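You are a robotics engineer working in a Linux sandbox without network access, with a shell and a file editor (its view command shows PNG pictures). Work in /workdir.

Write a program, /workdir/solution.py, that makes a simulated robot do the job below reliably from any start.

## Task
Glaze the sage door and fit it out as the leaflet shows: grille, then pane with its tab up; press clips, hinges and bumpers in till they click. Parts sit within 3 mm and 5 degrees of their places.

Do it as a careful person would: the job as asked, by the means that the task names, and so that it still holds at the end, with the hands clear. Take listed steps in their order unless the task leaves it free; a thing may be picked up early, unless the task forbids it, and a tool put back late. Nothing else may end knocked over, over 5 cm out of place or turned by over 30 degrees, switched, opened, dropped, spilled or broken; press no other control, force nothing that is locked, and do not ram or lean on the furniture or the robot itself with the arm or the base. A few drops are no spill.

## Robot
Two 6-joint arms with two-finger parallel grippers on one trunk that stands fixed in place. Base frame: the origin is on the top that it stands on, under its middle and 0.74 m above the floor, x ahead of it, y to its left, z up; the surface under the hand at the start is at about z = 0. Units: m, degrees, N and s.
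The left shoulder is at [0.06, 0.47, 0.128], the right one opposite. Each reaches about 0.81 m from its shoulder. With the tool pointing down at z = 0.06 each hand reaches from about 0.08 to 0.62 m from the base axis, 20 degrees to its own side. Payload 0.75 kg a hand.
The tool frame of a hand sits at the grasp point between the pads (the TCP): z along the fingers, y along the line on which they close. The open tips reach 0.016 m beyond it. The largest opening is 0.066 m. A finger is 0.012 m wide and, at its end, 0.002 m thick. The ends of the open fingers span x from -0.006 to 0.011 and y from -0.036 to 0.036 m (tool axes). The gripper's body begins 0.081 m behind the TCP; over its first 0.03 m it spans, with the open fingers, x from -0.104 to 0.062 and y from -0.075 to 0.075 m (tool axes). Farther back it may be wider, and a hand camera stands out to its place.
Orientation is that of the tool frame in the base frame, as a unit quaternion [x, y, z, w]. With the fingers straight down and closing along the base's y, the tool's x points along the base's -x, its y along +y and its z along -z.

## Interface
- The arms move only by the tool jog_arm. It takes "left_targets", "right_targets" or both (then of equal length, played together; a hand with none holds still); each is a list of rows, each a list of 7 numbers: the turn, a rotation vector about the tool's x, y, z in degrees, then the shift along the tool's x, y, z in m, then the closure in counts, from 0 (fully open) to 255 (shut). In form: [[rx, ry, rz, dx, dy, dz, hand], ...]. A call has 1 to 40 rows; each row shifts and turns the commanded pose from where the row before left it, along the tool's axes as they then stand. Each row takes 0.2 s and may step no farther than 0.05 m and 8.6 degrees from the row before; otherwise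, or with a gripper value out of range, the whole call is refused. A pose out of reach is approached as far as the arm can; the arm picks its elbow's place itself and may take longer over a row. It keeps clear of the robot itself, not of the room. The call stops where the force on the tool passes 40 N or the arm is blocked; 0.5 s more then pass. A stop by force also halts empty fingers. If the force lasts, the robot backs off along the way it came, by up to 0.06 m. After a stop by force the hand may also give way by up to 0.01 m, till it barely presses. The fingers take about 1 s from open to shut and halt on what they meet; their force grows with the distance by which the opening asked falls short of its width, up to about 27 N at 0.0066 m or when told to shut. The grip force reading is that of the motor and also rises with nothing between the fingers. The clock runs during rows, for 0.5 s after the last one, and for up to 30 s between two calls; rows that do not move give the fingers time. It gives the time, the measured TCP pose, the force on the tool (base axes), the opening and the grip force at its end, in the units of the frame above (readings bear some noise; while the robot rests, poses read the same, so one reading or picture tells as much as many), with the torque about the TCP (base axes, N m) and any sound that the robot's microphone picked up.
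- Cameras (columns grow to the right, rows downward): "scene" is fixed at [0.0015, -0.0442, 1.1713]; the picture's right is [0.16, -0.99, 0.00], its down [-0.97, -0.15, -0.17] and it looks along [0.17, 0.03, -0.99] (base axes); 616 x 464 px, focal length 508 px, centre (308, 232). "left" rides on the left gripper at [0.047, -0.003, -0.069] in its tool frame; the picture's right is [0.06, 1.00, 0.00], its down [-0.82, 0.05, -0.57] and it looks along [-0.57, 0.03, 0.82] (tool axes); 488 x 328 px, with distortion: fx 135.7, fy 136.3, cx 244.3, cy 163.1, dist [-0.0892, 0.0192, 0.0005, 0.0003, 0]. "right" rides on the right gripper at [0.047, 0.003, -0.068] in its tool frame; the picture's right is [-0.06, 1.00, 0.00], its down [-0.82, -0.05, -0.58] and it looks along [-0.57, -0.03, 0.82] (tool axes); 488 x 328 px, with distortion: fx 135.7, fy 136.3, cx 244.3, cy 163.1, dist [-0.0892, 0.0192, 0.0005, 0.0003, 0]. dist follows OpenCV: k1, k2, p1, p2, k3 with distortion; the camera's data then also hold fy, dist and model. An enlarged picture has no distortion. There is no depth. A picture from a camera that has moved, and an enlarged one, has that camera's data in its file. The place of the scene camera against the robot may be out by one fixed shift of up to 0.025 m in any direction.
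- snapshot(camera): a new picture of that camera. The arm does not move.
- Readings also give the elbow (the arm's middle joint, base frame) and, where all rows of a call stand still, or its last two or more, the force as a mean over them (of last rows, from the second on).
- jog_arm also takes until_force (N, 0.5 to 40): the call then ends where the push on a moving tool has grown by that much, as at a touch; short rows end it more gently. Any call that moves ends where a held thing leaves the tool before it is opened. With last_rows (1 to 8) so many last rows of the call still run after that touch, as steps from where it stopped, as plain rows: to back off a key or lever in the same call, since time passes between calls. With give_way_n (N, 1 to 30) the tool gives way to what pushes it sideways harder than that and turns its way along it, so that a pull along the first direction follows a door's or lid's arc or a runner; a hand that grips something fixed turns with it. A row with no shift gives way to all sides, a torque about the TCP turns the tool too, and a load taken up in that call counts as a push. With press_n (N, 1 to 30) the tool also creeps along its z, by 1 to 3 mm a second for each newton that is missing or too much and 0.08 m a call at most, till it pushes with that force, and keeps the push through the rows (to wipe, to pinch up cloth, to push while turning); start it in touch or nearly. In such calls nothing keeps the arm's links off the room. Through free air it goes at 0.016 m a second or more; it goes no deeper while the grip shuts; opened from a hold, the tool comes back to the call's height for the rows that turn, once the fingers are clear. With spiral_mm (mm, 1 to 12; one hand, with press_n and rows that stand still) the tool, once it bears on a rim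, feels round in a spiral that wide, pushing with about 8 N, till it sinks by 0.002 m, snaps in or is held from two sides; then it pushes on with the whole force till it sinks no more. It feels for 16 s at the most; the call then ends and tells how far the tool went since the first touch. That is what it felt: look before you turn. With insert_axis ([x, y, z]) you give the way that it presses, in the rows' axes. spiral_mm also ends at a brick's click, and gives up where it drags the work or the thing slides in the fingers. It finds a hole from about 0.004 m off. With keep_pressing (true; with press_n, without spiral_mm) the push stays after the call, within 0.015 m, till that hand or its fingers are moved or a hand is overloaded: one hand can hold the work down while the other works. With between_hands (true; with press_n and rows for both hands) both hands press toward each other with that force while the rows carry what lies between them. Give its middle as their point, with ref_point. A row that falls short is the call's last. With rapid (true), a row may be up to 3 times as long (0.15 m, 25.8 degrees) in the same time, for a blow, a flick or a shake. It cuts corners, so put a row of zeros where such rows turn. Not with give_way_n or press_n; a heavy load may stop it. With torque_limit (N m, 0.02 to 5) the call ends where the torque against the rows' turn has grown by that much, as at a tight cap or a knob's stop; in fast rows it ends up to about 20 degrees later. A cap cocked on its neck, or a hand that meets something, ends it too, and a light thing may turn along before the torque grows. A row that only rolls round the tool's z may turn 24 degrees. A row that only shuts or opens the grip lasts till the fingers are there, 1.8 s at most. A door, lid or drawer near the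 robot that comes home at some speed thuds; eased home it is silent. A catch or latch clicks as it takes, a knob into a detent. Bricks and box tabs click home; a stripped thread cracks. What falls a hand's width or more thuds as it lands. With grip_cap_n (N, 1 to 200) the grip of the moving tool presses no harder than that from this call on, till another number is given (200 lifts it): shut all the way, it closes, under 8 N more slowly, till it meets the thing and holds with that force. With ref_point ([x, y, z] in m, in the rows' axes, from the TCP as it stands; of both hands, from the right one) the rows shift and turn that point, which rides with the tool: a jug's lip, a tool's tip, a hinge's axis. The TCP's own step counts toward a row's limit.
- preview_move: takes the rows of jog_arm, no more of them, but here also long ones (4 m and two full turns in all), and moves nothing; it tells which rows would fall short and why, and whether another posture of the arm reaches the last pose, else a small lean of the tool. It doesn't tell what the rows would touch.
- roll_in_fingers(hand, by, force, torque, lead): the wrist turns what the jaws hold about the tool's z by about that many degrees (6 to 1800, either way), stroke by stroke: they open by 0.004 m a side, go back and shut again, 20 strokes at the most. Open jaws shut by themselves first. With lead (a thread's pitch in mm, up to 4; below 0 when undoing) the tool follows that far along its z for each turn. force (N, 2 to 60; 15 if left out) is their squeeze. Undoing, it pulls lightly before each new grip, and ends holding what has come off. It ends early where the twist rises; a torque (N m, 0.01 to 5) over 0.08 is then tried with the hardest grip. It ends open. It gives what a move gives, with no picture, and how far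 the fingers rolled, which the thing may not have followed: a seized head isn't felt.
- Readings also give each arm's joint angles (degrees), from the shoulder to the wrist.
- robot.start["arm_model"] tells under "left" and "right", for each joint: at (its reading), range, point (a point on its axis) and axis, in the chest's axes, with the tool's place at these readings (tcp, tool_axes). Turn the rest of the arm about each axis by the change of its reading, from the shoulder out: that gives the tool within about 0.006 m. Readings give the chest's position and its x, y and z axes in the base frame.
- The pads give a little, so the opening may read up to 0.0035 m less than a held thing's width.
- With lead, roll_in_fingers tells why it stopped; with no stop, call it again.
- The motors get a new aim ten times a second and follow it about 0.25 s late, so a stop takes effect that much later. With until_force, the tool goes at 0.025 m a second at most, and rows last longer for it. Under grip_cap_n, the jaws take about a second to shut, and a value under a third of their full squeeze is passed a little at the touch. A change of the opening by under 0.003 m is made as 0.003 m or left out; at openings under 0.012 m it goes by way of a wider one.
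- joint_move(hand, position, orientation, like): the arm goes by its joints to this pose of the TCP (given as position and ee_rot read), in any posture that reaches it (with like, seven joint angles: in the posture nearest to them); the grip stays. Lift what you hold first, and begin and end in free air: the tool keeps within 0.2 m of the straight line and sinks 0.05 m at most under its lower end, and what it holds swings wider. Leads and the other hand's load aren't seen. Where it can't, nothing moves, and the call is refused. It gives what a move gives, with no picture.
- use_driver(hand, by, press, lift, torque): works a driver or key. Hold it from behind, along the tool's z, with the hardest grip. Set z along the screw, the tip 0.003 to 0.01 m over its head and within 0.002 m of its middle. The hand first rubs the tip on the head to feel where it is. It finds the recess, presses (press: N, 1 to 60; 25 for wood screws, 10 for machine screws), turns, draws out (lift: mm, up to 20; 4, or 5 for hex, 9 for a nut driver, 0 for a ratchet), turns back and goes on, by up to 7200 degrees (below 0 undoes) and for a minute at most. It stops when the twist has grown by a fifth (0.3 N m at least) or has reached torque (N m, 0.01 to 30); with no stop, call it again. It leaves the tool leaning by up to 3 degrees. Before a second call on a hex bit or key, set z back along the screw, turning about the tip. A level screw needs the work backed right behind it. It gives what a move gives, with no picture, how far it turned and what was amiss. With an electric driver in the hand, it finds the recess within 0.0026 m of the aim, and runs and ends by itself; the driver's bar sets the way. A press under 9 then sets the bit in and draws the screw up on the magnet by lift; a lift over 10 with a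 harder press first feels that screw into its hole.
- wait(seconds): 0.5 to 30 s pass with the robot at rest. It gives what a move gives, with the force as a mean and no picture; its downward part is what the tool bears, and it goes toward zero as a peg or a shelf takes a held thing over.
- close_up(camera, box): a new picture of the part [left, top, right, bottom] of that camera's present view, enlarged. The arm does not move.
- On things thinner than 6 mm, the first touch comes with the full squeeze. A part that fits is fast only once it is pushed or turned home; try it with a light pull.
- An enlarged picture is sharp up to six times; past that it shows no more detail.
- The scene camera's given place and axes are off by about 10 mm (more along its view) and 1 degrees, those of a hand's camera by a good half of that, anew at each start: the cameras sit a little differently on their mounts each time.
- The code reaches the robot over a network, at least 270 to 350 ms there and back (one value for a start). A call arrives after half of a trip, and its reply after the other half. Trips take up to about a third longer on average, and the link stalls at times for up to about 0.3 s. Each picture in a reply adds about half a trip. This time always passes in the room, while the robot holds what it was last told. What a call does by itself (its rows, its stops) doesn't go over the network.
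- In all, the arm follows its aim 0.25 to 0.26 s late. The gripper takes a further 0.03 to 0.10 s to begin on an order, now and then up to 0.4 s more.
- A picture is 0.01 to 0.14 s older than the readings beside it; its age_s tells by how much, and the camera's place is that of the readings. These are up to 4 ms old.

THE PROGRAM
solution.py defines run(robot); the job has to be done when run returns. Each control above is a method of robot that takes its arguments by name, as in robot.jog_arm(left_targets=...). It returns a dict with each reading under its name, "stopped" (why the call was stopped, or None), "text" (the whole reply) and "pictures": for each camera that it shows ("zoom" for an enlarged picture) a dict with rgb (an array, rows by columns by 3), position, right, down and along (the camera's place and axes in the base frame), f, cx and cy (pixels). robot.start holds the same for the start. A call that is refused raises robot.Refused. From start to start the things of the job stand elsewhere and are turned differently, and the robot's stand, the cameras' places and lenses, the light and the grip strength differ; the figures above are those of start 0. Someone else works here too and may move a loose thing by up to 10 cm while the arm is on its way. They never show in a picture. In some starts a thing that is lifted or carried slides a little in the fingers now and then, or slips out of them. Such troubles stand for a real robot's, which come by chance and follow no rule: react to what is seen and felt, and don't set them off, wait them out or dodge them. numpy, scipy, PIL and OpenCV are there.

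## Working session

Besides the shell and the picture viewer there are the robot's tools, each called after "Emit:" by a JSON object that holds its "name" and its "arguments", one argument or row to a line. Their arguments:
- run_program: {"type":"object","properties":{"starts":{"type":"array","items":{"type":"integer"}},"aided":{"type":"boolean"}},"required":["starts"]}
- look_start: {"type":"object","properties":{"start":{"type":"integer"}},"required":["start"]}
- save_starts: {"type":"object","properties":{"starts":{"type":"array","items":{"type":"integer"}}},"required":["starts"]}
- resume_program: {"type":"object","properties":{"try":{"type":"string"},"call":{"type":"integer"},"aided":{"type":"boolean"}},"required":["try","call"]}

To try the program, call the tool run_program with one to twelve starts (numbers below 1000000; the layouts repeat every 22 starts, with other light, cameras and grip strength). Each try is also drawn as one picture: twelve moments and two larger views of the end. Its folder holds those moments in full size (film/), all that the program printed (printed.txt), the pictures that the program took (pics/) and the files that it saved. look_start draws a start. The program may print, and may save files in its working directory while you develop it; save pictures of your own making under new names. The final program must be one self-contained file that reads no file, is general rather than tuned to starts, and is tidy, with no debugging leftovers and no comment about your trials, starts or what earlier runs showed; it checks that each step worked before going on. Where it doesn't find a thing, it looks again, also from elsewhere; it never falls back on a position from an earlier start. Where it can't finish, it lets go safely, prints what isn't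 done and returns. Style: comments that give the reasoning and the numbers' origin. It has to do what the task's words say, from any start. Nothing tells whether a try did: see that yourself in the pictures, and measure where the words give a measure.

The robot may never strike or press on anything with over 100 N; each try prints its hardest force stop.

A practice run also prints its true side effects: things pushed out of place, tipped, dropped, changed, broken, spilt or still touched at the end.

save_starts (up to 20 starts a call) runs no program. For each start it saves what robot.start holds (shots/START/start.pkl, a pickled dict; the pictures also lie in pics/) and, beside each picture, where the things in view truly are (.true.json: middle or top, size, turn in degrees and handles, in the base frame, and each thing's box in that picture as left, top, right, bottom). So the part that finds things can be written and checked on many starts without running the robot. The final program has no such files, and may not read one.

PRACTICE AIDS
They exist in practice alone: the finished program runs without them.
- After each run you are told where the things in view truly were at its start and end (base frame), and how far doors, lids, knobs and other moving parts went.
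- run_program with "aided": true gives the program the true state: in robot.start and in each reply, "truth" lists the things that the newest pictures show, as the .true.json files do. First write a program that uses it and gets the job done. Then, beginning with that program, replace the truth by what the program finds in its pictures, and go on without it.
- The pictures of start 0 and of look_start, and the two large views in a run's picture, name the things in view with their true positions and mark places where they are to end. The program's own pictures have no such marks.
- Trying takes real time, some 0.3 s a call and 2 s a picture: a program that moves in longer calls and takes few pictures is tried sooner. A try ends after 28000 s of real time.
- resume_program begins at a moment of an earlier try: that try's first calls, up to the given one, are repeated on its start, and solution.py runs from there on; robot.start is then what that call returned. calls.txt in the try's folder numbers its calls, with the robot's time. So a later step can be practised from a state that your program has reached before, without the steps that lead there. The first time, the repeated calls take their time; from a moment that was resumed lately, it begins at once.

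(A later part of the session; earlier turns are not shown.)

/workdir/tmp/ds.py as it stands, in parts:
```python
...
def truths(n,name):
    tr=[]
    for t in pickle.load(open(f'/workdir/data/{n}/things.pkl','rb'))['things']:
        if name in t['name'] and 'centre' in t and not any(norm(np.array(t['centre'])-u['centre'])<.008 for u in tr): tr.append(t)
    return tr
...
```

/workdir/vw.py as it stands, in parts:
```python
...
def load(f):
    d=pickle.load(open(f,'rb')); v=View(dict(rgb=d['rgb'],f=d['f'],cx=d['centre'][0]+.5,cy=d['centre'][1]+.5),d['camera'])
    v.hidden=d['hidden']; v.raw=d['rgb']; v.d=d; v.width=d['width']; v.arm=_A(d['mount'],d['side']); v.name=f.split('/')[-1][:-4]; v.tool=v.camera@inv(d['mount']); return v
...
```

```bash
cd /workdir && cat src/e_arm.py
```

```text
# ---------------------------------------------------------------- the arms

JOINTS = [0, 1, 3, 4, 5, 6]             # the third of the seven reported joints is a dummy
FRICTION = np.radians([0.12, 0.45, 0.40, 0.17, 0.20, 0.17])     # how far each joint trails its command
# The robot keeps clear of its own body: preview_move refuses a waist outside these angles
# (above 0 is toward the other arm) and an elbow folded further than this.
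WAIST, ELBOW = np.radians([-64, 76.5]), np.radians(149)
OPEN = 0.066
OVER_LOOSE = 0.06                       # nothing that lies about is higher than the pane's tab, 51 mm
# The cameras' stated mounts, averaged over many pictures.
MOUNTS = {"left": pose(rot(np.radians([-28.10, -26.49, 83.61])), (0.04703, -0.00283, -0.06853)),
          "right": pose(rot(np.radians([-26.88, -28.57, 90.19])), (0.04703, 0.00283, -0.06853))}
# One finger's outline as its camera sees it, with y counted from the gripping face.
FINGER = np.array([(0.0163, 0.0197, -0.0242), (0.0085, 0.0015, 0.0158), (0.0085, 0, 0.0158),
                   (-0.0015, 0, 0.0158), (-0.0156, 0.0040, -0.0242)])
# What makes an arm's readings wrong, with standard deviations: six joint zeros, four joints'
# sag per N m, the shift and the lean of its foot, and the shift and the turn of its camera.
ERRORS = np.r_[np.radians([1, 1, 1, 2.5, 2.5, 2.5]), np.radians([0.1, 0.15, 0.4, 0.4]),
               0.006, 0.006, 0.002, np.radians([0.4, 0.4]), spread(7, 0.6)]


def hand_pose(tip, yaw, tilt=0.0):
    """The tool with its fingertips at tip. At yaw 0 the camera is on the robot's side of the
    fingers; a tilt above 0 lowers the camera and points the fingers away from it."""
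    return shift(tip) @ turn(Z, yaw) @ pose(DOWN) @ turn(Y, -tilt) @ shift(-TIP)


def finger_outline(width, side):
    return (FINGER + [0, width / 2, 0]) * [1, side, 1]


class Arm:
    """One arm: its kinematics, the model of its errors, its moves and its camera.

    "Read" poses are those that the robot reports and obeys; all others are true poses."""

    def __init__(self, robot, side, room):
        self.robot, self.side, self.room = robot, side, room
        model, chest = robot.start["arm_model"][side], np.array(robot.start["chest position"])
        self.zero = np.radians(model["at"])[JOINTS]
        self.limits = np.radians(model["range"])[JOINTS]
        self.limits[0], self.limits[2, 1] = WAIST, ELBOW
        self.axes = np.array([unit(model["axis"][k]) for k in JOINTS])
        self.points = np.array(model["point"])[JOINTS] + chest
        self.home = pose(rot(rotvec(np.array(model["tool_axes"]).T)), model["tcp"] + chest)
        self.shoulder = self.points[1]
        self.errors = np.zeros(len(ERRORS))
        self.offsets = []               # pictures and readings disagree by a fixed millimetre or so
        self.closure = 0
        self.heard = ""
        self.load = np.zeros((0, 3))    # points on what the hand holds, in the tool frame
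        self.note(robot.start)
        self.command = self.read        # the pose that the motors have been told, as far as known
        self.doubt = 1.0                # its variance, as a share of one move's scatter

    # Kinematics.

    def chain(self, q):
        """The tool's pose, and each joint's axis and place, at joint angles q."""
        R, p, axes, points = np.eye(3), np.zeros(3), [], []
        for axis, point, angle in zip(self.axes, self.points, q - self.zero):
            axes.append(R @ axis)
            points.append(R @ point + p)
            R = R @ rot(axis * angle)
            p = points[-1] - R @ point
        return pose(R, p) @ self.home, np.array(axes), np.array(points)

    def joints_for(self, T):
        """Joint angles for a read pose, elbow up and wrist bent down; None if it is too far."""
        a, G = self.axes, T @ inv(self.home)
        upper, fore = self.points[2] - self.shoulder, self.points[4] - self.points[2]
        wrist = apply(G, self.points[4]) - self.shoulder
        cosine = (wrist @ wrist - upper @ upper - fore @ fore) / (2 * norm(upper) * norm(fore))
        if cosine > 0.999:
            return None
        waist = angle_about(a[0], upper + fore, wrist)
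        bend = angle_about(a[2], upper, fore)
        elbow = np.sign(bend) * np.arccos(max(cosine, -1)) - bend
        lift = angle_about(a[1], upper + rot(a[2] * elbow) @ fore, rot(-a[0] * waist) @ wrist)
        rest = (rot(a[0] * waist) @ rot(a[1] * lift) @ rot(a[2] * elbow)).T @ G[:3, :3]
        bend = angle_about(a[4], a[3], a[5])
        pitch = np.sign(bend) * np.arccos(np.clip(a[3] @ rest @ a[5], -1, 1)) - bend
        roll = angle_about(a[3], rot(a[4] * pitch) @ a[5], rest @ a[5])
        spin = angle_about(a[5], a[4], (rot(a[3] * roll) @ rot(a[4] * pitch)).T @ rest @ a[4])
        return wrapped(self.zero + [waist, lift, elbow, roll, pitch, spin])

    def margin(self, q):
        """Degrees left to the nearest joint limit, or to a nearly stretched elbow or straight wrist."""
        if q is None:
            return -99.0
        left = np.degrees(np.minimum(q - self.limits[:, 0], self.limits[:, 1] - q))
        return float(min(left.min(), np.degrees(q[2]) - 14, np.degrees(q[4]) - 12))

    # From readings to the truth and back.

    def deviation(self, q):
        """The motion from the read to the true tool at q, and what each error adds to it, as
        a shift of the origin and a turn."""
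        tool, axes, points = self.chain(q)
        # Rough masses (kg) of upper arm, forearm and hand, for the torque that bends each joint.
        loads = [(1, (points[1] + points[2]) / 2, 0.8), (3, (points[2] + points[4]) / 2, 0.75),
                 (4, (points[4] + tool[:3, 3]) / 2, 0.75)]
        torque = np.array([sum(-9.8 * mass * axes[k] @ cross(centre - points[k], Z)
                               for last, centre, mass in loads if last >= k) for k in range(1, 5)])
        e = self.errors
        foot = shift(self.shoulder + e[10:13]) @ pose(rot([e[13], e[14], 0])) @ shift(-self.shoulder)
        bent, axes, points = self.chain(q + e[:6] + np.r_[0, e[6:10] * torque, 0])
        joints = np.c_[np.cross(points, axes), axes].T
        leans = np.array([np.r_[cross(self.shoulder, axis), axis] for axis in (X, Y)]).T
        return foot @ bent @ inv(tool), np.c_[joints, joints[:, 1:5] * torque, np.eye(6)[:, :3], leans]

    def mount(self):
        stated = MOUNTS[self.side]
        return pose(rot(self.errors[18:]) @ stated[:3, :3], stated[:3, 3] + self.errors[15:18])

    @property
    def pose(self):
        return self.deviation(self.q)[0] @ self.read

    def aim(self, T):
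        """The joint readings at which the tool is truly at T; None if it is too far."""
        q = self.joints_for(T)
        for _ in range(2):
            if q is not None:
                q = self.joints_for(inv(self.deviation(q)[0]) @ T)
        return q

    # Moves.

    def note(self, reply):
        def reading(name):
            return np.array(reply[f"{self.side}_{name}"], float)
        self.read = pose(quaternion_matrix(reading("ee_rot")), reading("position"))
        self.q = np.radians(reading("joint angles"))[JOINTS]
        self.width = float(reading("width"))
        self.force = reading("mean force" if f"{self.side}_mean force" in reply else "ft_force")

    def here(self):
        """The joint angles worked out from the read pose, which is finer than their own readings."""
        q = self.joints_for(self.read)
        return self.q if q is None or abs(q - self.q).max() > 0.05 else q

    def jog(self, poses, **options):
        """Commands these read poses, one a row. Returns why it stopped, or None."""
        rows = []
        for a, b in zip([self.command] + poses, poses):
            x = step_between(a, b)
            rows.append([*np.degrees(x[3:]).round(5).tolist(), *x[:3].round(7).tolist(), self.closure])
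        for first in range(0, len(rows), 40):
            reply = self.robot.jog_arm(**{f"{self.side}_targets": rows[first:first + 40]}, **options)
            self.note(reply)
            self.heard += "".join(f"{value} " for name, value in reply.items() if "sound" in name or "heard" in name)
            if reply["stopped"]:
                self.command = self.nearest([self.command] + poses)
                self.doubt += 1
                return reply["stopped"]
        self.command = poses[-1]
        return None

    def nearest(self, poses):
        """A stop puts the command back along its way, level with where the tool has got."""
        way = [blend(a, b, share) for a, b in zip(poses, poses[1:]) for share in np.linspace(0, 1, 11)]
        T = min(way, key=lambda T: norm(step_between(T, self.read) * [1, 1, 1, 0.1, 0.1, 0.1]))
        along = unit(poses[-1][:3, 3] - poses[max(len(poses) - 4, 0)][:3, 3])
        return shift(along * (along @ (self.read[:3, 3] - T[:3, 3]))) @ T

    def follow(self, path, touching=False, **options):
        """Goes through the joint angles in path.

        Each joint is led by its friction while it moves, and then relaxed so that it doesn't
        creep on. Unless the tool may be touching something, what it misses by corrects the
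        estimate of the command."""
        steps = np.diff([self.here()] + path, axis=0)
        led = [self.chain(q + FRICTION * np.clip(step / (0.1 * FRICTION), -1, 1))[0] for q, step in zip(path, steps)]
        goal = self.chain(path[-1])[0]
        stopped = self.jog(led + [led[-1], goal], **options)
        if not stopped and not touching and (self.doubt > 1 or norm(step_between(goal, self.read) / spread(6, 2)) < 1):
            gain = self.doubt / (self.doubt + 1)
            self.command, self.doubt = blend(goal, self.read, gain), gain + 0.08
        return stopped

    def line_to(self, T, step=0.02, degrees=5.0, start=None):
        """Joint angles along the straight way to T."""
        first, start = (self.here(), self.pose) if start is None else (self.aim(start), start)
        x = step_between(start, T)
        count = int(max(norm(x[:3]) / step, np.degrees(norm(x[3:])) / degrees)) + 1
        path = [self.aim(blend(start, T, (k + 1) / count)) for k in range(count)]
        if min(map(self.margin, path)) < -2 or abs(np.diff([first] + path, axis=0)).max() > 1:
            raise Trouble(f"the {self.side} arm can't reach along that line")
        return path

    def move(self, T, step=0.02, degrees=5.0, **options):
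        return self.follow(self.line_to(T, step, degrees), **options)

    def swing_path(self, start, goal, step=0.03):
        """Joint angles along the straight way in joint space, starting and ending gently."""
        share = np.linspace(0, 1, 25)
        tools = [self.chain(start + (goal - start) * s)[0] for s in share]
        steps = [step_between(a, b) for a, b in zip(tools, tools[1:])]
        rows = np.r_[0, np.cumsum([max(norm(x[:3]) / step, np.degrees(norm(x[3:])) / 7) + 1e-6 for x in steps])]
        speeds = np.ones(int(rows[-1]) + 2)
        speeds[[0, -1]] = 0.5
        marks = np.cumsum(speeds) / speeds.sum() * rows[-1]
        return [start + (goal - start) * s for s in np.interp(marks, rows, share)]

    def shape(self):
        return np.vstack([finger_shape(self.width)[::5], BODY, self.load])

    def clear_at(self, q):
        """Whether hand and load pass over everything loose, and with the forearm well by all else."""
        tool, _, points = self.chain(q)
        hand = apply(self.deviation(q)[0] @ tool, self.shape())
        forearm = np.vstack([np.linspace(points[2], points[4], 6), points[5]])
        return hand[:, 2].min() > OVER_LOOSE and self.room.gap(hand) > 0.015 and self.room.gap(forearm) > 0.045

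    def raised(self, T, height):
        """T lifted till hand and load are this high, and drawn in where the arm is too short for that."""
        rise = height - apply(T, self.shape())[:, 2].min()
        if rise <= 0:
            return T
        inward = unit((self.shoulder - T[:3, 3]) * [1, 1, 0])
        for back in np.arange(0, 0.2, 0.01):
            above = shift(rise * Z + back * inward) @ T
            if self.margin(self.aim(above)) > -1:
                return above
        raise Trouble(f"the {self.side} arm can't rise there")

    def travel(self, T, step=0.03):
        """Goes to T through free air: up, round by the joints and down, no higher than need be."""
        start = self.pose
        hub = self.aim(hand_pose(self.shoulder * [1, 1, 0] + unit([1, -self.shoulder[1], 0]) * 0.3 + 0.2 * Z, 0))
        for height, via in ((0.075, []), (0.11, []), (0.15, []), (0.2, []), (0.15, [hub])):
            up, over = self.raised(start, height), self.raised(T, height)
            rise = [] if up is start else self.line_to(up, 0.02)
            corners = [rise[-1] if rise else self.here(), *via, self.aim(over)]
            swing = [q for a, b in zip(corners, corners[1:]) for q in self.swing_path(a, b, step)]
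            if all(self.clear_at(q) for q in swing[:-1]):
                break
        else:
            raise Trouble(f"no free way for the {self.side} arm")
        if self.follow(rise + swing + ([] if over is T else self.line_to(T, 0.015, start=over))):
            raise Trouble(f"the {self.side} arm met something on its way")

    def settle(self, T, within=0.0006, point=TIP, tries=6):
        """Corrects the pose till this point of the tool is near enough its goal. Every move
        scatters by about 0.6 mm, so it may take a few."""
        for _ in range(tries):
            miss = apply(T, point) - apply(self.pose, point)
            if norm(miss * [1, 1, 0.6]) < within and np.degrees(norm(step_between(self.pose, T)[3:])) < 0.7:
                return True
            self.move(T, 0.01)
        return False

    def grip(self, width, now=True, **options):
        """Sets the opening, at once or with the next move."""
        self.closure = int(np.clip(round(255 * (1 - width / OPEN)), 0, 255))
        if now:
            self.jog([self.command], **options)

    def downward(self):
        """Straight down, in the tool's axes."""
        return -self.pose[2, :3]

    def press(self, newtons, rows, **options):
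        """Pushes straight down; the push stays on afterwards."""
        return self.jog([self.command] * rows, press_n=newtons, insert_axis=self.downward().tolist(), **options)

    def relax(self):
        """Takes a push off without moving: a stop on force puts the command back on the tool."""
        self.jog([shift(0, 0, -0.002 * k) @ self.command for k in (1, 2, 3)], until_force=1.5)
        self.jog([self.command] * 2)

    # The camera.

    def look(self, at=None, half=0.05, box=(94, 0, 394, 200)):
        """A picture that spans half to either side of the point at, or else this box of pixels."""
        if at is not None:
            q = apply(inv(self.pose @ self.mount()), at)
            flat = q[:2] / max(q[2], 0.01)
            r2 = min(flat @ flat, 3.0)
            # The lens as stated: 135.7 px, barrel distortion, 488 x 328 px; 6 times is the sharp limit.
            centre = flat * (1 - 0.0892 * r2 + 0.0192 * r2 * r2) * 135.7 + (244.3, 163.1)
            size = np.clip(135.7 * half / max(q[2], 0.01), 27.5, 150) * np.array([488 / 328, 1])
            centre = np.clip(centre, size, (488, 328) - size)
            box = [*(centre - size), *(centre + size)]
        picture = self.robot.close_up(camera=self.side, box=[round(b) for b in box])["pictures"]["zoom"]
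        axes = np.array([picture["right"], picture["down"], picture["along"]]).T
        read = pose(rot(rotvec(axes)), picture["position"]) @ inv(MOUNTS[self.side])
        self.offsets.append(read[:3, 3] - self.read[:3, 3])
        self.read = shift(-np.median(self.offsets, axis=0)) @ read
        view = View(picture, self.pose @ self.mount())
        view.arm, view.q, view.read, view.width = self, self.q, self.read, self.width
        self.hide_fingers(view)
        return view

    def hide_fingers(self, view):
        """Masks each finger from its tip to the picture's corner."""
        view.hidden[:] = 0
        tool = view.camera @ inv(self.mount())
        for side in (-1, 1):
            uv = view.pixels(finger_outline(view.width, side), tool)
            ends = [uv[k] + 9 * (uv[k] - uv[near]) for k, near in ((4, 3), (0, 1))]
            corner = np.vstack([uv, ends[0], ends[0] + ends[1] - uv[2], ends[1]]).round().astype(np.int32)
            cv2.fillPoly(view.hidden, [corner], 1)
            cv2.polylines(view.hidden, [corner], True, 1, 7)
```

```bash
cd /workdir && cat src/f_calibration.py src/g_cell.py; cat exp6.py; cat exph.py
```

```text
# ---------------------------------------------------------------- calibration

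def darkness(view):
    return -60 * np.log(view.rgb.max(2) + 15)


def fit_fingers(view):
    """The tool's pose in a view, from the outline of the two black fingertips."""
    edges = []
    for side in (-1, 1):
        corners = finger_outline(view.width, side)[::side]
        edges += [line(a, b, 0.0008 if norm(a - b) < 0.02 else 0.002) for a, b in zip(corners, corners[1:])]
    edges = np.vstack(edges)
    edges = edges[edges[:, 2] > -0.004]
    tool = view.camera @ inv(view.arm.mount())
    view.hidden[:] = 0
    # The mount may be 15 mm off, so first try a grid of shifts for the best contrast across the outline.
    along = view.pixels(edges[:, :3] + 1e-4 * edges[:, 3:], tool) - view.pixels(edges[:, :3], tool)
    inward = 7 * along[:, ::-1] * [1, -1] / np.linalg.norm(along, axis=1, keepdims=True)
    shifts = np.mgrid[-8:9, -8:9, -8:9].reshape(3, -1).T * 0.002
    uv = view.pixels(edges[:, :3] + shifts[:, None], tool)
    dark = darkness(view)
    contrast = np.clip(view.sample(dark, uv + inward) - view.sample(dark, uv - inward), -40, 40) * view.shows(uv)
    start = tool @ shift(shifts[contrast.sum(1).argmax()])
    return fit_edges([view], lambda eye: edges, start, spread(10, 1), (10, 6, 4, 2, 1.5), darkness, 3, tool)


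class Calibration:
    """Finds both arms' errors and the door's place by least squares over all sightings of the
    door and of the fingers. Near the door that leaves about 0.3 mm and 0.1 degrees."""

    def __init__(self, arms, door):
        self.arms, self.door = arms, door
        self.sightings = []
        self.covariance = None

    def add(self, view, fit, fingers=False):
        # The model is not exact, which limits how much one sighting may count.
        floor = spread(0.05, 0.1) if fingers else spread(0.3, 0.08)
        covariance = np.linalg.inv(fit.information + np.diag(1 / spread(100, 30) ** 2)) * 4 + np.diag(floor ** 2)
        self.sightings.append((view.arm, view.q, view.read, inv(view.camera) @ fit.T,
                               np.linalg.inv(covariance), fingers))
        for _ in range(3):
            self.improve()

    def improve(self):
        size = len(ERRORS)
        errors = np.concatenate([arm.errors for arm in self.arms])
        information = np.diag(np.r_[np.tile(1 / ERRORS ** 2, 2), 1, 1, 1])
        pull = np.r_[-errors / np.tile(ERRORS, 2) ** 2, 0, 0, 0]
        for arm, q, read, seen, weight, fingers in self.sightings:
            deviation, effects = arm.deviation(q)
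            tool = deviation @ read
            camera = tool @ arm.mount()
            thing = camera @ seen
            mount = np.zeros((6, 6))
            mount[:3, :3] = mount[3:, 3:] = tool[:3, :3]
            mount[:3, 3:] = np.cross(camera[:3, 3], tool[:3, :3].T).T
            effects = np.c_[effects * (not fingers), mount]
            effects[:3] += np.cross(effects[3:].T, thing[:3, 3]).T
            J = np.zeros((6, 2 * size + 3))
            first = self.arms.index(arm) * size
            J[:, first:first + size] = effects
            if not fingers:
                J[:, -3:] = -np.eye(6)[:, [0, 1, 5]]
            J = np.kron(np.eye(2), thing[:3, :3].T) @ J
            miss = step_between(thing, tool if fingers else self.door)
            weight = weight / (1 + miss @ weight @ miss / 25)       # a wrong sighting counts little
            information += J.T @ weight @ J
            pull += J.T @ weight @ miss
        change = np.linalg.solve(information, pull)
        for k, arm in enumerate(self.arms):
            arm.errors = arm.errors + change[k * size:(k + 1) * size]
        self.door = shift(change[-3], change[-2], 0) @ self.door @ pose(rot(Z * change[-1]))


# ---------------------------------------------------------------- setting up

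# Looks at the door that show up each joint's error: the spot looked at (x, and y toward the
# arm's own side), the fingertips' distance from it, yaw toward the other arm, and tilt.
DOOR_LOOKS = [(0.00, 0.06, 0.15, 20, 0), (-0.02, 0.08, 0.12, 50, 0), (0.02, 0.10, 0.10, 95, 0),
              (-0.06, 0.11, 0.09, -20, 0), (-0.04, 0.08, 0.09, -75, 0), (-0.03, 0.00, 0.09, 65, 30),
              (0.04, 0.11, 0.09, 40, -20), (-0.07, 0.12, 0.08, 5, 35), (0.06, 0.10, 0.08, 150, 0)]


def viewpoint(at, distance, yaw, tilt=0.0):
    """The tool pose that shows a spot just clear of the fingertips."""
    return hand_pose(at, yaw, tilt) @ shift(-0.02, 0, -distance)


class Cell:
    """The two arms, calibrated against the door, and the room round them."""

    def __init__(self, robot):
        self.room = Room()
        self.arms = self.left, self.right = [Arm(robot, side, self.room) for side in ("left", "right")]
        self.calibration = Calibration(self.arms, np.eye(4))

    @property
    def door(self):
        return self.calibration.door

    def park(self, arm):
        arm.travel(hand_pose((0.34, arm.shoulder[1], 0.22), 0))

    def use(self, arm):
        """Clears the other arm out of this one's way."""
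        for other in self.arms:
            if other is not arm and abs(other.pose[1, 3] - other.shoulder[1]) > 0.04:
                self.park(other)
        return arm

    def look_from(self, arm, at, distance, yaw=None, tilt=0.0):
        """Goes where the camera sees this spot, as near to this yaw and tilt as the arm safely can."""
        yaw = heading(at - arm.shoulder) if yaw is None else yaw
        changes = [(a, b) for a in range(-180, 180, 20) for b in range(-40, 41, 10)]
        for a, b in sorted(changes, key=lambda change: abs(change[0]) / 5 + abs(change[1])):
            T = viewpoint(at, distance, yaw + a, tilt + b)
            q = arm.aim(T)
            if arm.margin(q) > 3 and arm.clear_at(q):
                return self.use(arm).travel(T)
        raise Trouble(f"the {arm.side} arm can't look there")

    def measure_fingers(self, arm):
        for width, box in ((0.034, (199, 110, 289, 170)), (0.012, (203, 112, 285, 167)), (OPEN, (174, 100, 314, 194))):
            arm.grip(width)
            view = arm.look(box=box)
            fit = fit_fingers(view)
            if fit.share > 0.6:
                self.calibration.add(view, fit, fingers=True)
        if not any(sighting[0] is arm for sighting in self.calibration.sightings):
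            raise Trouble(f"the {arm.side} camera doesn't show its fingers")

    def find_door(self):
        for arm, y, yaw in ((self.left, 0.08, -30), (self.right, -0.08, 30), (self.left, 0.2, -70), (self.right, -0.2, 70)):
            self.look_from(arm, np.array([0.3, y, DOOR_TOP]), 0.2, yaw)
            view = arm.look(box=(64, 0, 424, 242))
            T, score = search_frame(view, sage(view), door_pattern, shift(0.32, 0, DOOR_TOP), (0.12, 0.25), range(-24, 25, 4))
            if score > 0.35:
                self.calibration.door = T
                return self.fence_door()
        raise Trouble("the door is not to be seen")

    def fence_door(self):
        (a, b), (c, d), low = DOOR_HALF, JIG_HALF, (-DOOR_TOP, -0.008)
        stops = [((-a - 0.018, -a), (-0.05, 0.05), low), ((a, a + 0.018), (-0.05, 0.05), low),
                 ((-0.05, 0.05), (-b - 0.018, -b), low), ((-0.05, 0.05), (b, b + 0.018), low)]
        self.room.put("jig", self.door, stops + [((-c, c), (-d, d), (-DOOR_TOP, JIG_TOP - DOOR_TOP))])
        self.room.put("door", self.door, FRAME)
        # The leaflet stands at least 16 mm behind the jig, somewhere along it, and leans back by 33 degrees.
        foot = self.door @ shift(c + 0.016, 0, -DOOR_TOP)
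        self.room.put("leaflet", foot @ turn(Y, 33), [((0, 0.1), (-0.35, 0.27), (0, 0.32))])

    def sight_door(self, view, rough=False):
        """Improves the calibration by this view, if it shows the door well."""
        fit = fit_door(view, self.door, rough)
        good = fit.share > (0.8 if rough else 0.6) and fit.count > 60
        if good:
            self.calibration.add(view, fit)
            self.fence_door()
        return good

    def calibrate(self, arm):
        own = np.sign(arm.shoulder[1])
        seen = 0
        for x, y, distance, yaw, tilt in DOOR_LOOKS * 2:
            self.look_from(arm, apply(self.door, (x, y * own, 0)), distance, -yaw * own, tilt)
            seen += self.sight_door(arm.look(), rough=True)
            if seen == len(DOOR_LOOKS):
                return
        if seen < 6:
            raise Trouble(f"the {arm.side} camera doesn't make out the door")

    def set_up(self):
        for arm in self.arms:
            self.park(arm)
            self.measure_fingers(arm)
        self.find_door()
        for arm in self.arms:
            self.calibrate(arm)
def run(robot):
    robot=Spy(robot)
    try:
        things={}
        def learn(t):
            for k in (t.values() if isinstance(t,dict) else [t]):
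                for th in (k['things'] if isinstance(k,dict) and 'things' in k else k if isinstance(k,list) else []):
                    if isinstance(th,dict) and 'name' in th: things.setdefault((th['name'],)+tuple(np.round(th.get('centre',th.get('top',[0]))[:2],2)),th)
        say('truth type',str(robot.start.get('truth'))[:300])
        learn(robot.start['truth'])
        cell=Cell(robot); cell.set_up(); save_state(cell); say('saved at',robot.n)
        R,L=cell.right,cell.left; d=cell.door[:3,3]
        st=[(L,x,y) for x,y in ((.35,.58),(.35,.42),(.35,.27),(.10,.12))]+[(L,d[0],d[1]+.06)]+[(R,d[0],d[1]-.06),(R,.10,-.06),(R,.10,-.25),(R,.28,-.24),(R,.46,-.08),(R,.46,-.24),(R,.46,-.42),(R,.28,-.42),(R,.46,-.6),(R,.28,-.6),(R,.12,-.64)]
        for a,x,y in st:
            try:
                at=np.array([x,y,.01]); cell.look_from(a,at,.27,None,-5); v=a.look(at,.125); learn(robot.truth); keep(v,'survey',at=at)
            except Trouble as e: say('survey',x,y,e)
        seen=[]
        for k,th in sorted(things.items(),key=lambda kv:kv[0][2] if len(kv[0])>2 else 0):
            kind=[n for n in ('clip','bumper','hinge','grille','pane') if n in k[0]]
            if not kind or 'centre' not in th: continue
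            at=np.array(th['centre'])
            if any(norm(at-s)<.008 for s in seen): continue
            seen.append(at); a=L if at[1]>0.02 else R; kind=kind[0]
            for j,(dist,dy) in enumerate(((.09,0),(.06,80))):
                try:
                    cell.look_from(a,at,dist+(.04 if kind=='pane' else 0),heading(at-a.shoulder)+dy); v=a.look(at,dict(clip=.03,bumper=.03,hinge=.06,grille=.14,pane=.14)[kind]); keep(v,f'{kind}{len(seen)}{"ab"[j]}',truth=th)
                except Trouble as e: say(kind,at,e)
        pickle.dump(dict(things=list(things.values()),door=cell.door),open('things.pkl','wb'))
    except Exception: say(traceback.format_exc()); print(traceback.format_exc()[-600:])
def T6(T): return np.r_[T[:3,3]*1e3,np.degrees(rotvec(T[:3,:3]))]
def D6(A,B): x=step_between(A,B); return np.r_[x[:3]*1e3,np.degrees(x[3:])]
def inspect(arm,shape,T,half,prior,tag,reaches=(16,11,7,4,3,2,1.5)):
    v=arm.look(T[:3,3],half) if half else arm.look()
    f=fit_edges([v],shape.edges,T,prior,reaches); keep(v,tag,T=f.T,T0=T)
    say(tag,arm.robot.n,'share',f.share,f.count,'moved',D6(T,f.T)); return f.T
def pick(arm,shape,T,g,opening,half,tag,back=.035):
    arm.grip(opening,False); arm.load=np.zeros((0,3))
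    arm.travel(T@g@shift(0,0,-.075)); T=inspect(arm,shape,T,half,spread(4,4),tag+'1')
    arm.move(T@g@shift(0,0,-back)); T=inspect(arm,shape,T,half,spread(1.5,1.5),tag+'2',(7,4,3,2,1.5))
    arm.move(T@g@shift(0,0,-.012),.01); arm.settle(T@g@shift(0,0,-.012),.001)
    arm.move(T@g,.005); say('down',D6(T@g,arm.pose)); arm.settle(T@g,.001); say('settled',D6(T@g,arm.pose))
    arm.grip(0); say('width',arm.width,'after grip',D6(T@g,arm.pose)); held=inv(arm.pose)@T
    arm.move(shift(0,0,.03)@arm.pose,.01)
    held=inv(arm.pose)@inspect(arm,shape,arm.pose@held,half,spread(1.5,3),tag+'3',(10,7,4,3,2,1.5)); arm.load=apply(held,shape.points[::5])
    return held
def hover(cell,arm,shape,held,S,half,tag,h):
    arm.travel(shift(0,0,h)@S@inv(held))
    held=inv(arm.pose)@inspect(arm,shape,arm.pose@held,half,spread(1.5,3),tag+'4',(10,7,4,3,2,1.5))
    v=arm.look(); shape.hide(v,arm.pose@held); f=fit_door(v,cell.door,False); keep(v,tag+'5',T=f.T); say('door',f.share,f.count,D6(cell.door,f.T),'at seat',D6(S,f.T@inv(cell.door)@S))
    return held,f.T@inv(cell.door)@S
def lower(arm,held,S,entry,depth):
    G=S@inv(held); pt=held[:3,3]
    arm.move(shift(0,0,entry+.006)@G,.01); say('  at +6',D6(S,arm.pose@held))
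    arm.move(shift(0,0,entry+.002)@G,.005); arm.settle(shift(0,0,entry+.002)@G,.0006,pt); say('  at +2',D6(S,arm.pose@held),arm.robot.n)
    arm.move(shift(0,0,entry-depth)@G,.003,rest=2); say('  down',D6(S,arm.pose@held),arm.force,arm.robot.n)
```

```bash
cd /workdir && cat tmp/ds.py vw.py show.py; ls; ls start0/pics; ls data/38 | head -60
```

```text
import sys; sys.path[:0]=['/workdir']
from vw import *
def truths(n,name):
    tr=[]
    for t in pickle.load(open(f'/workdir/data/{n}/things.pkl','rb'))['things']:
        if name in t['name'] and 'centre' in t and not any(norm(np.array(t['centre'])-u['centre'])<.008 for u in tr): tr.append(t)
    return tr
def off(n):
    d=[t for t in truths(n,'sage door')][0]['centre']; return (door(n)[:3,3]-d)*[1,1,0]
def door(n): return pickle.load(open(f'/workdir/data/{n}/things.pkl','rb'))['door']
K=dict(clip=Kind('clip',CLIP,[(0,0),(42,0),(92,0),(155,0),(180,0)],whiteness,.008),bumper=Kind('bumper',BUMPER,[(92,0),(180,0)],blackness,.005),pane=Kind('pane',TAB,[(0,0)],blueness,.017,180,(2,2,7)),
  hinge=Kind('hinge',HINGE,[(18,0),(4,0),(18,18),(18,-18)]),grille=Kind('grille',GRILLE,[(0,0)],None,0,180,(2,2,5)))
def over(v,k,T,label,size=None):
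    e=k.shape.edges(apply(inv(T),v.camera[:3,3])); uv=v.pixels(e[:,:3],T); im=draw(v,[(uv[v.shows(uv)],(255,0,0))],label=' ')
    if size: im=cv2.getRectSubPix(im,(size,size),tuple(v.pixels(k.middle,T)))
    cv2.putText(im,label,(3,13),0,.45,(255,255,0),1,cv2.LINE_AA); return im
import pickle,glob,sys; sys.path[:0]=['/workdir']
from lib import *
from PIL import Image,ImageDraw
np.set_printoptions(precision=2,suppress=True,linewidth=200)
class _A:
    def __init__(s,m,side): s.m=m; s.side=side
    def mount(s): return s.m
def load(f):
    d=pickle.load(open(f,'rb')); v=View(dict(rgb=d['rgb'],f=d['f'],cx=d['centre'][0]+.5,cy=d['centre'][1]+.5),d['camera'])
    v.hidden=d['hidden']; v.raw=d['rgb']; v.d=d; v.width=d['width']; v.arm=_A(d['mount'],d['side']); v.name=f.split('/')[-1][:-4]; v.tool=v.camera@inv(d['mount']); return v
def loads(pat): return [load(f) for f in sorted(glob.glob(pat))]
def draw(v,marks=(),k=1,gamma=1,label=None):
    im=(255*(v.raw/255.)**gamma).astype(np.uint8); im=cv2.resize(im,None,fx=k,fy=k,interpolation=cv2.INTER_CUBIC)
    for uv,c in marks:
        for p in np.atleast_2d(uv):
            p=(p+.5)*k-.5
            if abs(p).max()<5000: cv2.circle(im,(int(round(p[0]*8)),int(round(p[1]*8))),7,c,-1,cv2.LINE_AA,3)
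    cv2.putText(im,label or v.name,(3,13),0,.45,(255,255,0),1,cv2.LINE_AA); return im
def sheet(ims,cols,out='/workdir/tmp/a.png',scale=1):
    h=max(i.shape[0] for i in ims); w=max(i.shape[1] for i in ims); rows=-(-len(ims)//cols)
    S=np.zeros((rows*h,cols*w,3),np.uint8)
    for n,i in enumerate(ims):
        if i.ndim==2: i=np.dstack([i]*3)
        S[n//cols*h:n//cols*h+i.shape[0],n%cols*w:n%cols*w+i.shape[1]]=i
    if scale!=1: S=cv2.resize(S,None,fx=scale,fy=scale,interpolation=cv2.INTER_AREA)
    Image.fromarray(S).save(out)
if __name__=='__main__':
    sheet([draw(v,gamma=float(sys.argv[4]) if len(sys.argv)>4 else 1) for v in loads(sys.argv[1])],int(sys.argv[2]),scale=float(sys.argv[3]) if len(sys.argv)>3 else 1)
def rect(v,T,xr,yr,k=4,gamma=1,grid=10):
    """plane z=0 of pose T; x to the right, y down; k px per mm"""
    x,y=np.meshgrid(np.arange(xr[0],xr[1],1/k),np.arange(yr[0],yr[1],1/k)); uv=v.pixels(np.dstack([x,y,0*x])/1000,T).astype(np.float32)
    im=cv2.remap((255*(v.raw/255.)**gamma).astype(np.uint8),uv[...,0],uv[...,1],cv2.INTER_CUBIC); o=im.copy()
    for a in range(-(-xr[0]//grid)*grid,xr[1],grid): cv2.line(o,(int((a-xr[0])*k),0),(int((a-xr[0])*k),9999),(255,0,0) if a==0 else (0,255,255),1); cv2.putText(im,str(a),(int((a-xr[0])*k)+1,10),0,.3,(255,255,0)); cv2.putText(o,str(a),(int((a-xr[0])*k)+1,10),0,.3,(255,255,0))
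    for a in range(-(-yr[0]//grid)*grid,yr[1],grid): cv2.line(o,(0,int((a-yr[0])*k)),(9999,int((a-yr[0])*k)),(255,0,0) if a==0 else (0,255,255),1); cv2.putText(im,str(a),(0,int((a-yr[0])*k)),0,.3,(255,255,0)); cv2.putText(o,str(a),(0,int((a-yr[0])*k)),0,.3,(255,255,0))
    return cv2.addWeighted(im,.7,o,.3,0)
def tri(pairs):
    A=np.zeros((3,3)); b=np.zeros(3); rays=[]
    for v,p in pairs:
        d=unit(v.camera[:3,:3]@np.r_[(np.array(p)-v.centre)/v.f,1]); M=np.eye(3)-np.outer(d,d); A+=M; b+=M@v.camera[:3,3]
    P=np.linalg.solve(A,b); return P,[round(norm(v.pixels(P)-p),1) for v,p in pairs]
import sys
from vw import *
import lib
SH=dict(grille=GRILLE,pane=PANE,clip=CLIP,bumper=BUMPER,hinge=HINGE)
def overlay(v,k=1):
    m=[]; sh=[s for n,s in SH.items() if n in v.name]
    T=v.d.get('T')
    if T is not None:
        e=DOOR_FACE if (v.name.endswith('5') or 'door' in v.name or not sh) else sh[0].edges(apply(inv(T),v.camera[:3,3]))
        uv=v.pixels(e[:,:3],T); m=[(uv[v.shows(uv)],(255,0,0))]
    return draw(v,m,k)
if __name__=='__main__':
    V=[v for p in sys.argv[3:] for v in loads(p)]
    sheet([overlay(v) for v in V],int(sys.argv[1]),scale=float(sys.argv[2]))
build.py
data
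dev.py
exp1.py
exp2.py
exp3.py
exp4.py
exp5.py
exp6.py
exp_cal.py
exph.py
lib.py
mont.py
pics
runs
shots
show.py
solution.py
src
start0
tmp
vw.py
000_left.json
000_left.png
000_right.json
000_right.png
000_scene.json
000_scene.png
calls.txt
film
film.png
log.txt
mycalls.txt
pics
printed.txt
solution.py
state.pkl
things.pkl
v056_survey.pkl
v058_survey.pkl
v060_survey.pkl
v062_survey.pkl
v064_survey.pkl
v067_survey.pkl
v069_survey.pkl
v071_survey.pkl
v073_survey.pkl
v075_survey.pkl
v077_survey.pkl
v079_survey.pkl
v081_survey.pkl
v083_survey.pkl
v085_survey.pkl
v087_survey.pkl
v089_bumper1a.pkl
v091_bumper1b.pkl
v093_hinge2a.pkl
v095_hinge2b.pkl
v097_hinge3a.pkl
v099_hinge3b.pkl
v101_clip4a.pkl
v103_clip4b.pkl
v105_clip5a.pkl
v107_clip5b.pkl
v109_clip6a.pkl
v111_clip6b.pkl
v114_clip7a.pkl
v116_clip7b.pkl
v118_bumper8a.pkl
v120_bumper8b.pkl
v122_grille9a.pkl
v124_grille9b.pkl
v126_pane10a.pkl
v128_pane10b.pkl
```

View /workdir/start0/pics/000_scene.png

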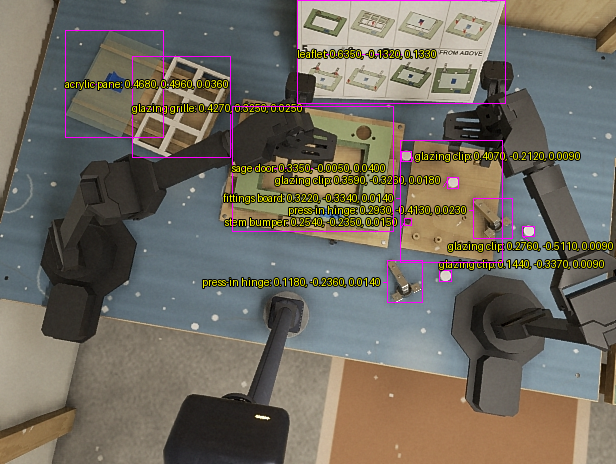

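```bash
cd /workdir && python3 - <<'E'
import pickle,numpy as np
T=pickle.load(open('data/38/things.pkl','rb'))
for t in T['things']:
    print({k:v for k,v in t.items() if k not in('box',)})
E
cat data/38/printed.txt | tail -20; ls runs | tail -30 | tr '\n' ' '
```

```text
{'name': 'glazing grille', 'centre': [0.431, 0.416, 0.025], 'size': [0.234, 0.144, 0.008], 'yaw': 7.0, 'tilt': 0, 'foot_top_z': [0.021, 0.029]}
{'name': 'acrylic pane', 'centre': [0.409, 0.59, 0.036], 'size': [0.234, 0.144, 0.03], 'yaw': 7.0, 'tilt': 0, 'foot_top_z': [0.021, 0.051]}
{'name': 'glazing clip', 'centre': [0.138, 0.009, 0.009], 'size': [0.024, 0.024, 0.018], 'yaw': 99.0, 'tilt': 0, 'foot_top_z': [0.0, 0.018]}
{'name': 'glazing clip', 'centre': [0.362, -0.146, 0.009], 'size': [0.024, 0.024, 0.018], 'yaw': -3.0, 'tilt': 0, 'foot_top_z': [0.0, 0.018]}
{'name': 'glazing clip', 'centre': [0.139, 0.048, 0.009], 'size': [0.024, 0.024, 0.018], 'yaw': -94.0, 'tilt': 0, 'foot_top_z': [0.0, 0.018]}
{'name': 'glazing clip', 'centre': [0.439, -0.124, 0.009], 'size': [0.024, 0.024, 0.018], 'yaw': 74.0, 'tilt': 180, 'foot_top_z': [0.0, 0.018]}
{'name': 'press-in hinge', 'centre': [0.194, -0.267, 0.015], 'size': [0.066, 0.085, 0.035], 'yaw': 128.0, 'tilt': 24, 'foot_top_z': [-0.022, 0.053]}
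{'name': 'press-in hinge', 'centre': [0.481, -0.3, 0.023], 'size': [0.066, 0.085, 0.035], 'yaw': 168.0, 'tilt': 21, 'foot_top_z': [-0.009, 0.054]}
{'name': 'stem bumper', 'centre': [0.423, -0.349, 0.015], 'size': [0.013, 0.013, 0.016], 'yaw': -157.0, 'tilt': 92, 'foot_top_z': [0.008, 0.023]}
{'name': 'stem bumper', 'centre': [0.319, 0.046, 0.018], 'size': [0.013, 0.013, 0.016], 'yaw': -29.0, 'tilt': 92, 'foot_top_z': [0.012, 0.025]}
{'name': 'sage door', 'centre': [0.335, 0.095, 0.04], 'size': [0.33, 0.24, 0.02], 'yaw': -90.0, 'tilt': 0, 'foot_top_z': [0.03, 0.05]}
{'name': 'fittings board', 'centre': [0.354, -0.262, 0.014], 'size': [0.21, 0.26, 0.028], 'yaw': -80.0, 'tilt': 0, 'foot_top_z': [0.0, 0.028]}
{'name': 'leaflet', 'centre': [0.653, 0.089, 0.133], 'size': [0.42, 0.193, 0.265], 'yaw': -90.0, 'tilt': 0, 'foot_top_z': [0.0, 0.265]}
{'name': 'glazing rest', 'centre': [0.42, 0.503, 0.011], 'size': [0.33, 0.2, 0.021], 'yaw': -83.0, 'tilt': 0, 'foot_top_z': [0.0, 0.021]}
012_start16 013_start16 014_start16 015_start16 016_start16 017_start16 018_start16 019_start22 019_start28 020_start23 020_start24 020_start25 020_start26 020_start27 020_start29 020_start30 020_start31 020_start32 020_start33 021_start24 021_start34 021_start35 021_start36 021_start37 021_start38 021_start39 021_start40 021_start41 021_start42 021_start43 
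```

```bash
cd /workdir && cat > tmp/lay.py <<'E'
import sys; sys.path[:0]=['/workdir/tmp']
from ds import *
for n in range(22,44):
    s=f'L{n-22}: '
    for name,c in (('sage door','D'),('grille','G'),('pane','P'),('clip','c'),('hinge','h'),('bumper','b')):
        for t in truths(n,name):
            s+=c+'(%d,%d'%tuple(np.round(np.array(t['centre'][:2])*100))+(',y%d'%t['yaw'] if c in 'GPh' or t['tilt'] else '')+(',t%d'%t['tilt'] if t['tilt'] and c!='h' and not(c=='b' and t['tilt']==92) else '')+') '
    print(s)
E
python3 tmp/lay.py
```

```text
L0: D(34,0) G(43,32,y-13) P(47,50,y-13) c(41,-21) c(36,-33) c(14,-34) c(28,-51) h(12,-24,y-55) h(29,-41,y-46) b(18,-8,y175) b(25,-24,y174) 
L1: D(34,10) G(35,41,y-6) P(37,59,y-6) c(23,-25) c(13,4) c(13,-33) c(36,-22) h(44,-23,y160) h(13,-6,y51) b(30,-34,y-27) b(38,-38,y-3) 
L2: D(34,0) G(29,31,y-6) P(31,49,y-6) c(26,-28) c(12,-6) c(46,-41) c(13,-28) h(36,-27,y152) h(25,-41,y-3) b(37,0,y40) b(32,-50,y-93) 
L3: D(34,10) G(38,42,y11) P(35,59,y11) c(20,-41) c(14,-25) c(36,-12,y51,t180) c(42,-26) h(33,-32,y-117) h(16,-16,y88) b(14,-22,y-96) b(53,-38,y17) 
L4: D(28,14) G(32,48,y-1) P(32,66,y-1) c(8,-6) c(8,-12) c(9,-23) c(18,-20) h(22,-41,y134) h(47,-14,y6) b(12,6,y81) b(12,-34,y-135) 
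L5: D(34,10) G(36,45,y25) P(28,61,y25) c(14,-5) c(13,-27) c(13,-32) c(12,-20) h(47,-18,y-141) h(26,-38,y-86) b(31,-35,y89) b(10,-12,y-162) 
L6: D(34,0) G(35,32,y6) P(33,50,y6) c(35,-46) c(14,-34) c(30,-24) c(22,-48) h(45,-35,y105) h(10,-17,y-163) b(35,-11,y114) b(3,-22,y123) 
L7: D(34,10) G(40,43,y16) P(36,60,y16) c(13,-28) c(46,-13) c(35,-26) c(16,-35) h(16,-15,y-133) h(44,-28,y101) b(35,-40,y-128) b(20,-5,y142) 
L8: D(34,-10) G(24,22,y-18) P(29,39,y-18) c(12,-15) c(19,-32) c(31,-56) c(22,-60) h(3,-29,y54) h(39,-48,y-178) b(23,-36,y170) b(48,-48,y15) 
L9: D(34,4) G(32,40,y-18) P(37,56,y-18) c(46,-22) c(16,-20) c(30,-41) c(15,-16) h(37,-40,y0) h(48,-36,y-76) b(6,-17,y-53) b(31,-24,y-70) 
L10: D(34,-10) G(33,21,y-9) P(36,38,y-9) c(42,-56) c(30,-37) c(13,-19) c(34,-51) h(45,-41,y40) h(26,-62,y25) b(17,-61,y-18) b(25,-33,y95,t180) 
L11: D(34,10) G(36,42,y25) P(28,58,y25) c(30,-37) c(18,-37) c(30,-12,y62,t154) c(25,-34) h(3,-17,y40) h(36,-24,y50) b(28,13,y-90) b(47,-38,y-154) 
L12: D(28,0) G(33,31,y-1) P(33,48,y-1) c(36,-28) c(27,-24) c(22,-27) c(11,-21) h(46,-29,y-107) h(40,-51,y-171) b(22,-40,y149) b(29,-45,y-65) 
L13: D(34,4) G(36,36,y-3) P(37,53,y-3) c(15,-26) c(14,-8) c(15,-20) c(49,-33) h(42,-25,y61) h(32,-39,y46) b(11,-2,y-37) b(27,-23,y44) 
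L14: D(34,4) G(39,36,y5) P(38,53,y5) c(24,-19) c(45,-20,y-161,t94) c(36,-40) c(35,-32) h(16,-7,y6) h(5,-31,y-100) b(8,-16,y152) b(39,-33,y71) 
L15: D(34,10) G(37,42,y1) P(36,59,y1) c(34,-34) c(12,-12) c(14,6,y-174,t180) c(21,-40) h(43,-41,y146) h(11,-23,y-35) b(11,-1,y-102) b(36,-20,y134) 
L16: D(34,10) G(43,42,y7) P(41,59,y7) c(14,1) c(36,-15) c(14,5) c(44,-12,y74,t180) h(19,-27,y128) h(48,-30,y168) b(42,-35,y-157) b(32,5,y-29) 
L17: D(34,10) G(31,41,y5) P(30,59,y5) c(14,13,y97,t180) c(40,-16) c(21,-36) c(39,-26) h(15,-25,y108) h(52,-29,y54) b(15,-2,y-92) b(10,-17,y124) 
L18: D(34,14) G(40,48,y-8) P(42,65,y-8) c(30,-30) c(29,-26) c(46,-9,y142,t180) c(30,-35) h(28,-10,y86) h(38,-22,y-174) b(7,5,y162) b(30,-20,y-103) 
L19: D(28,4) G(31,35,y-4) P(32,52,y-4) c(11,-22) c(42,-35) c(18,-21,y148,t41) c(10,-16) h(27,-47,y131) h(39,-19,y93) b(9,13,y113) b(22,-4,y-164) 
L20: D(34,-10) G(36,23,y-4) P(38,41,y-4) c(47,-42) c(42,-32,y-5,t180) c(15,-58) c(46,-47) h(5,-17,y97) h(30,-47,y144) b(23,-59,y79) b(34,-20,y125) 
L21: D(34,10) G(34,42,y7) P(32,60,y7) c(40,-26) c(13,-9,y87,t180) c(14,-14) c(17,-33) h(38,-12,y89) h(29,-37,y106) b(17,-17,y178,t180) b(23,-28,y-109) 
```

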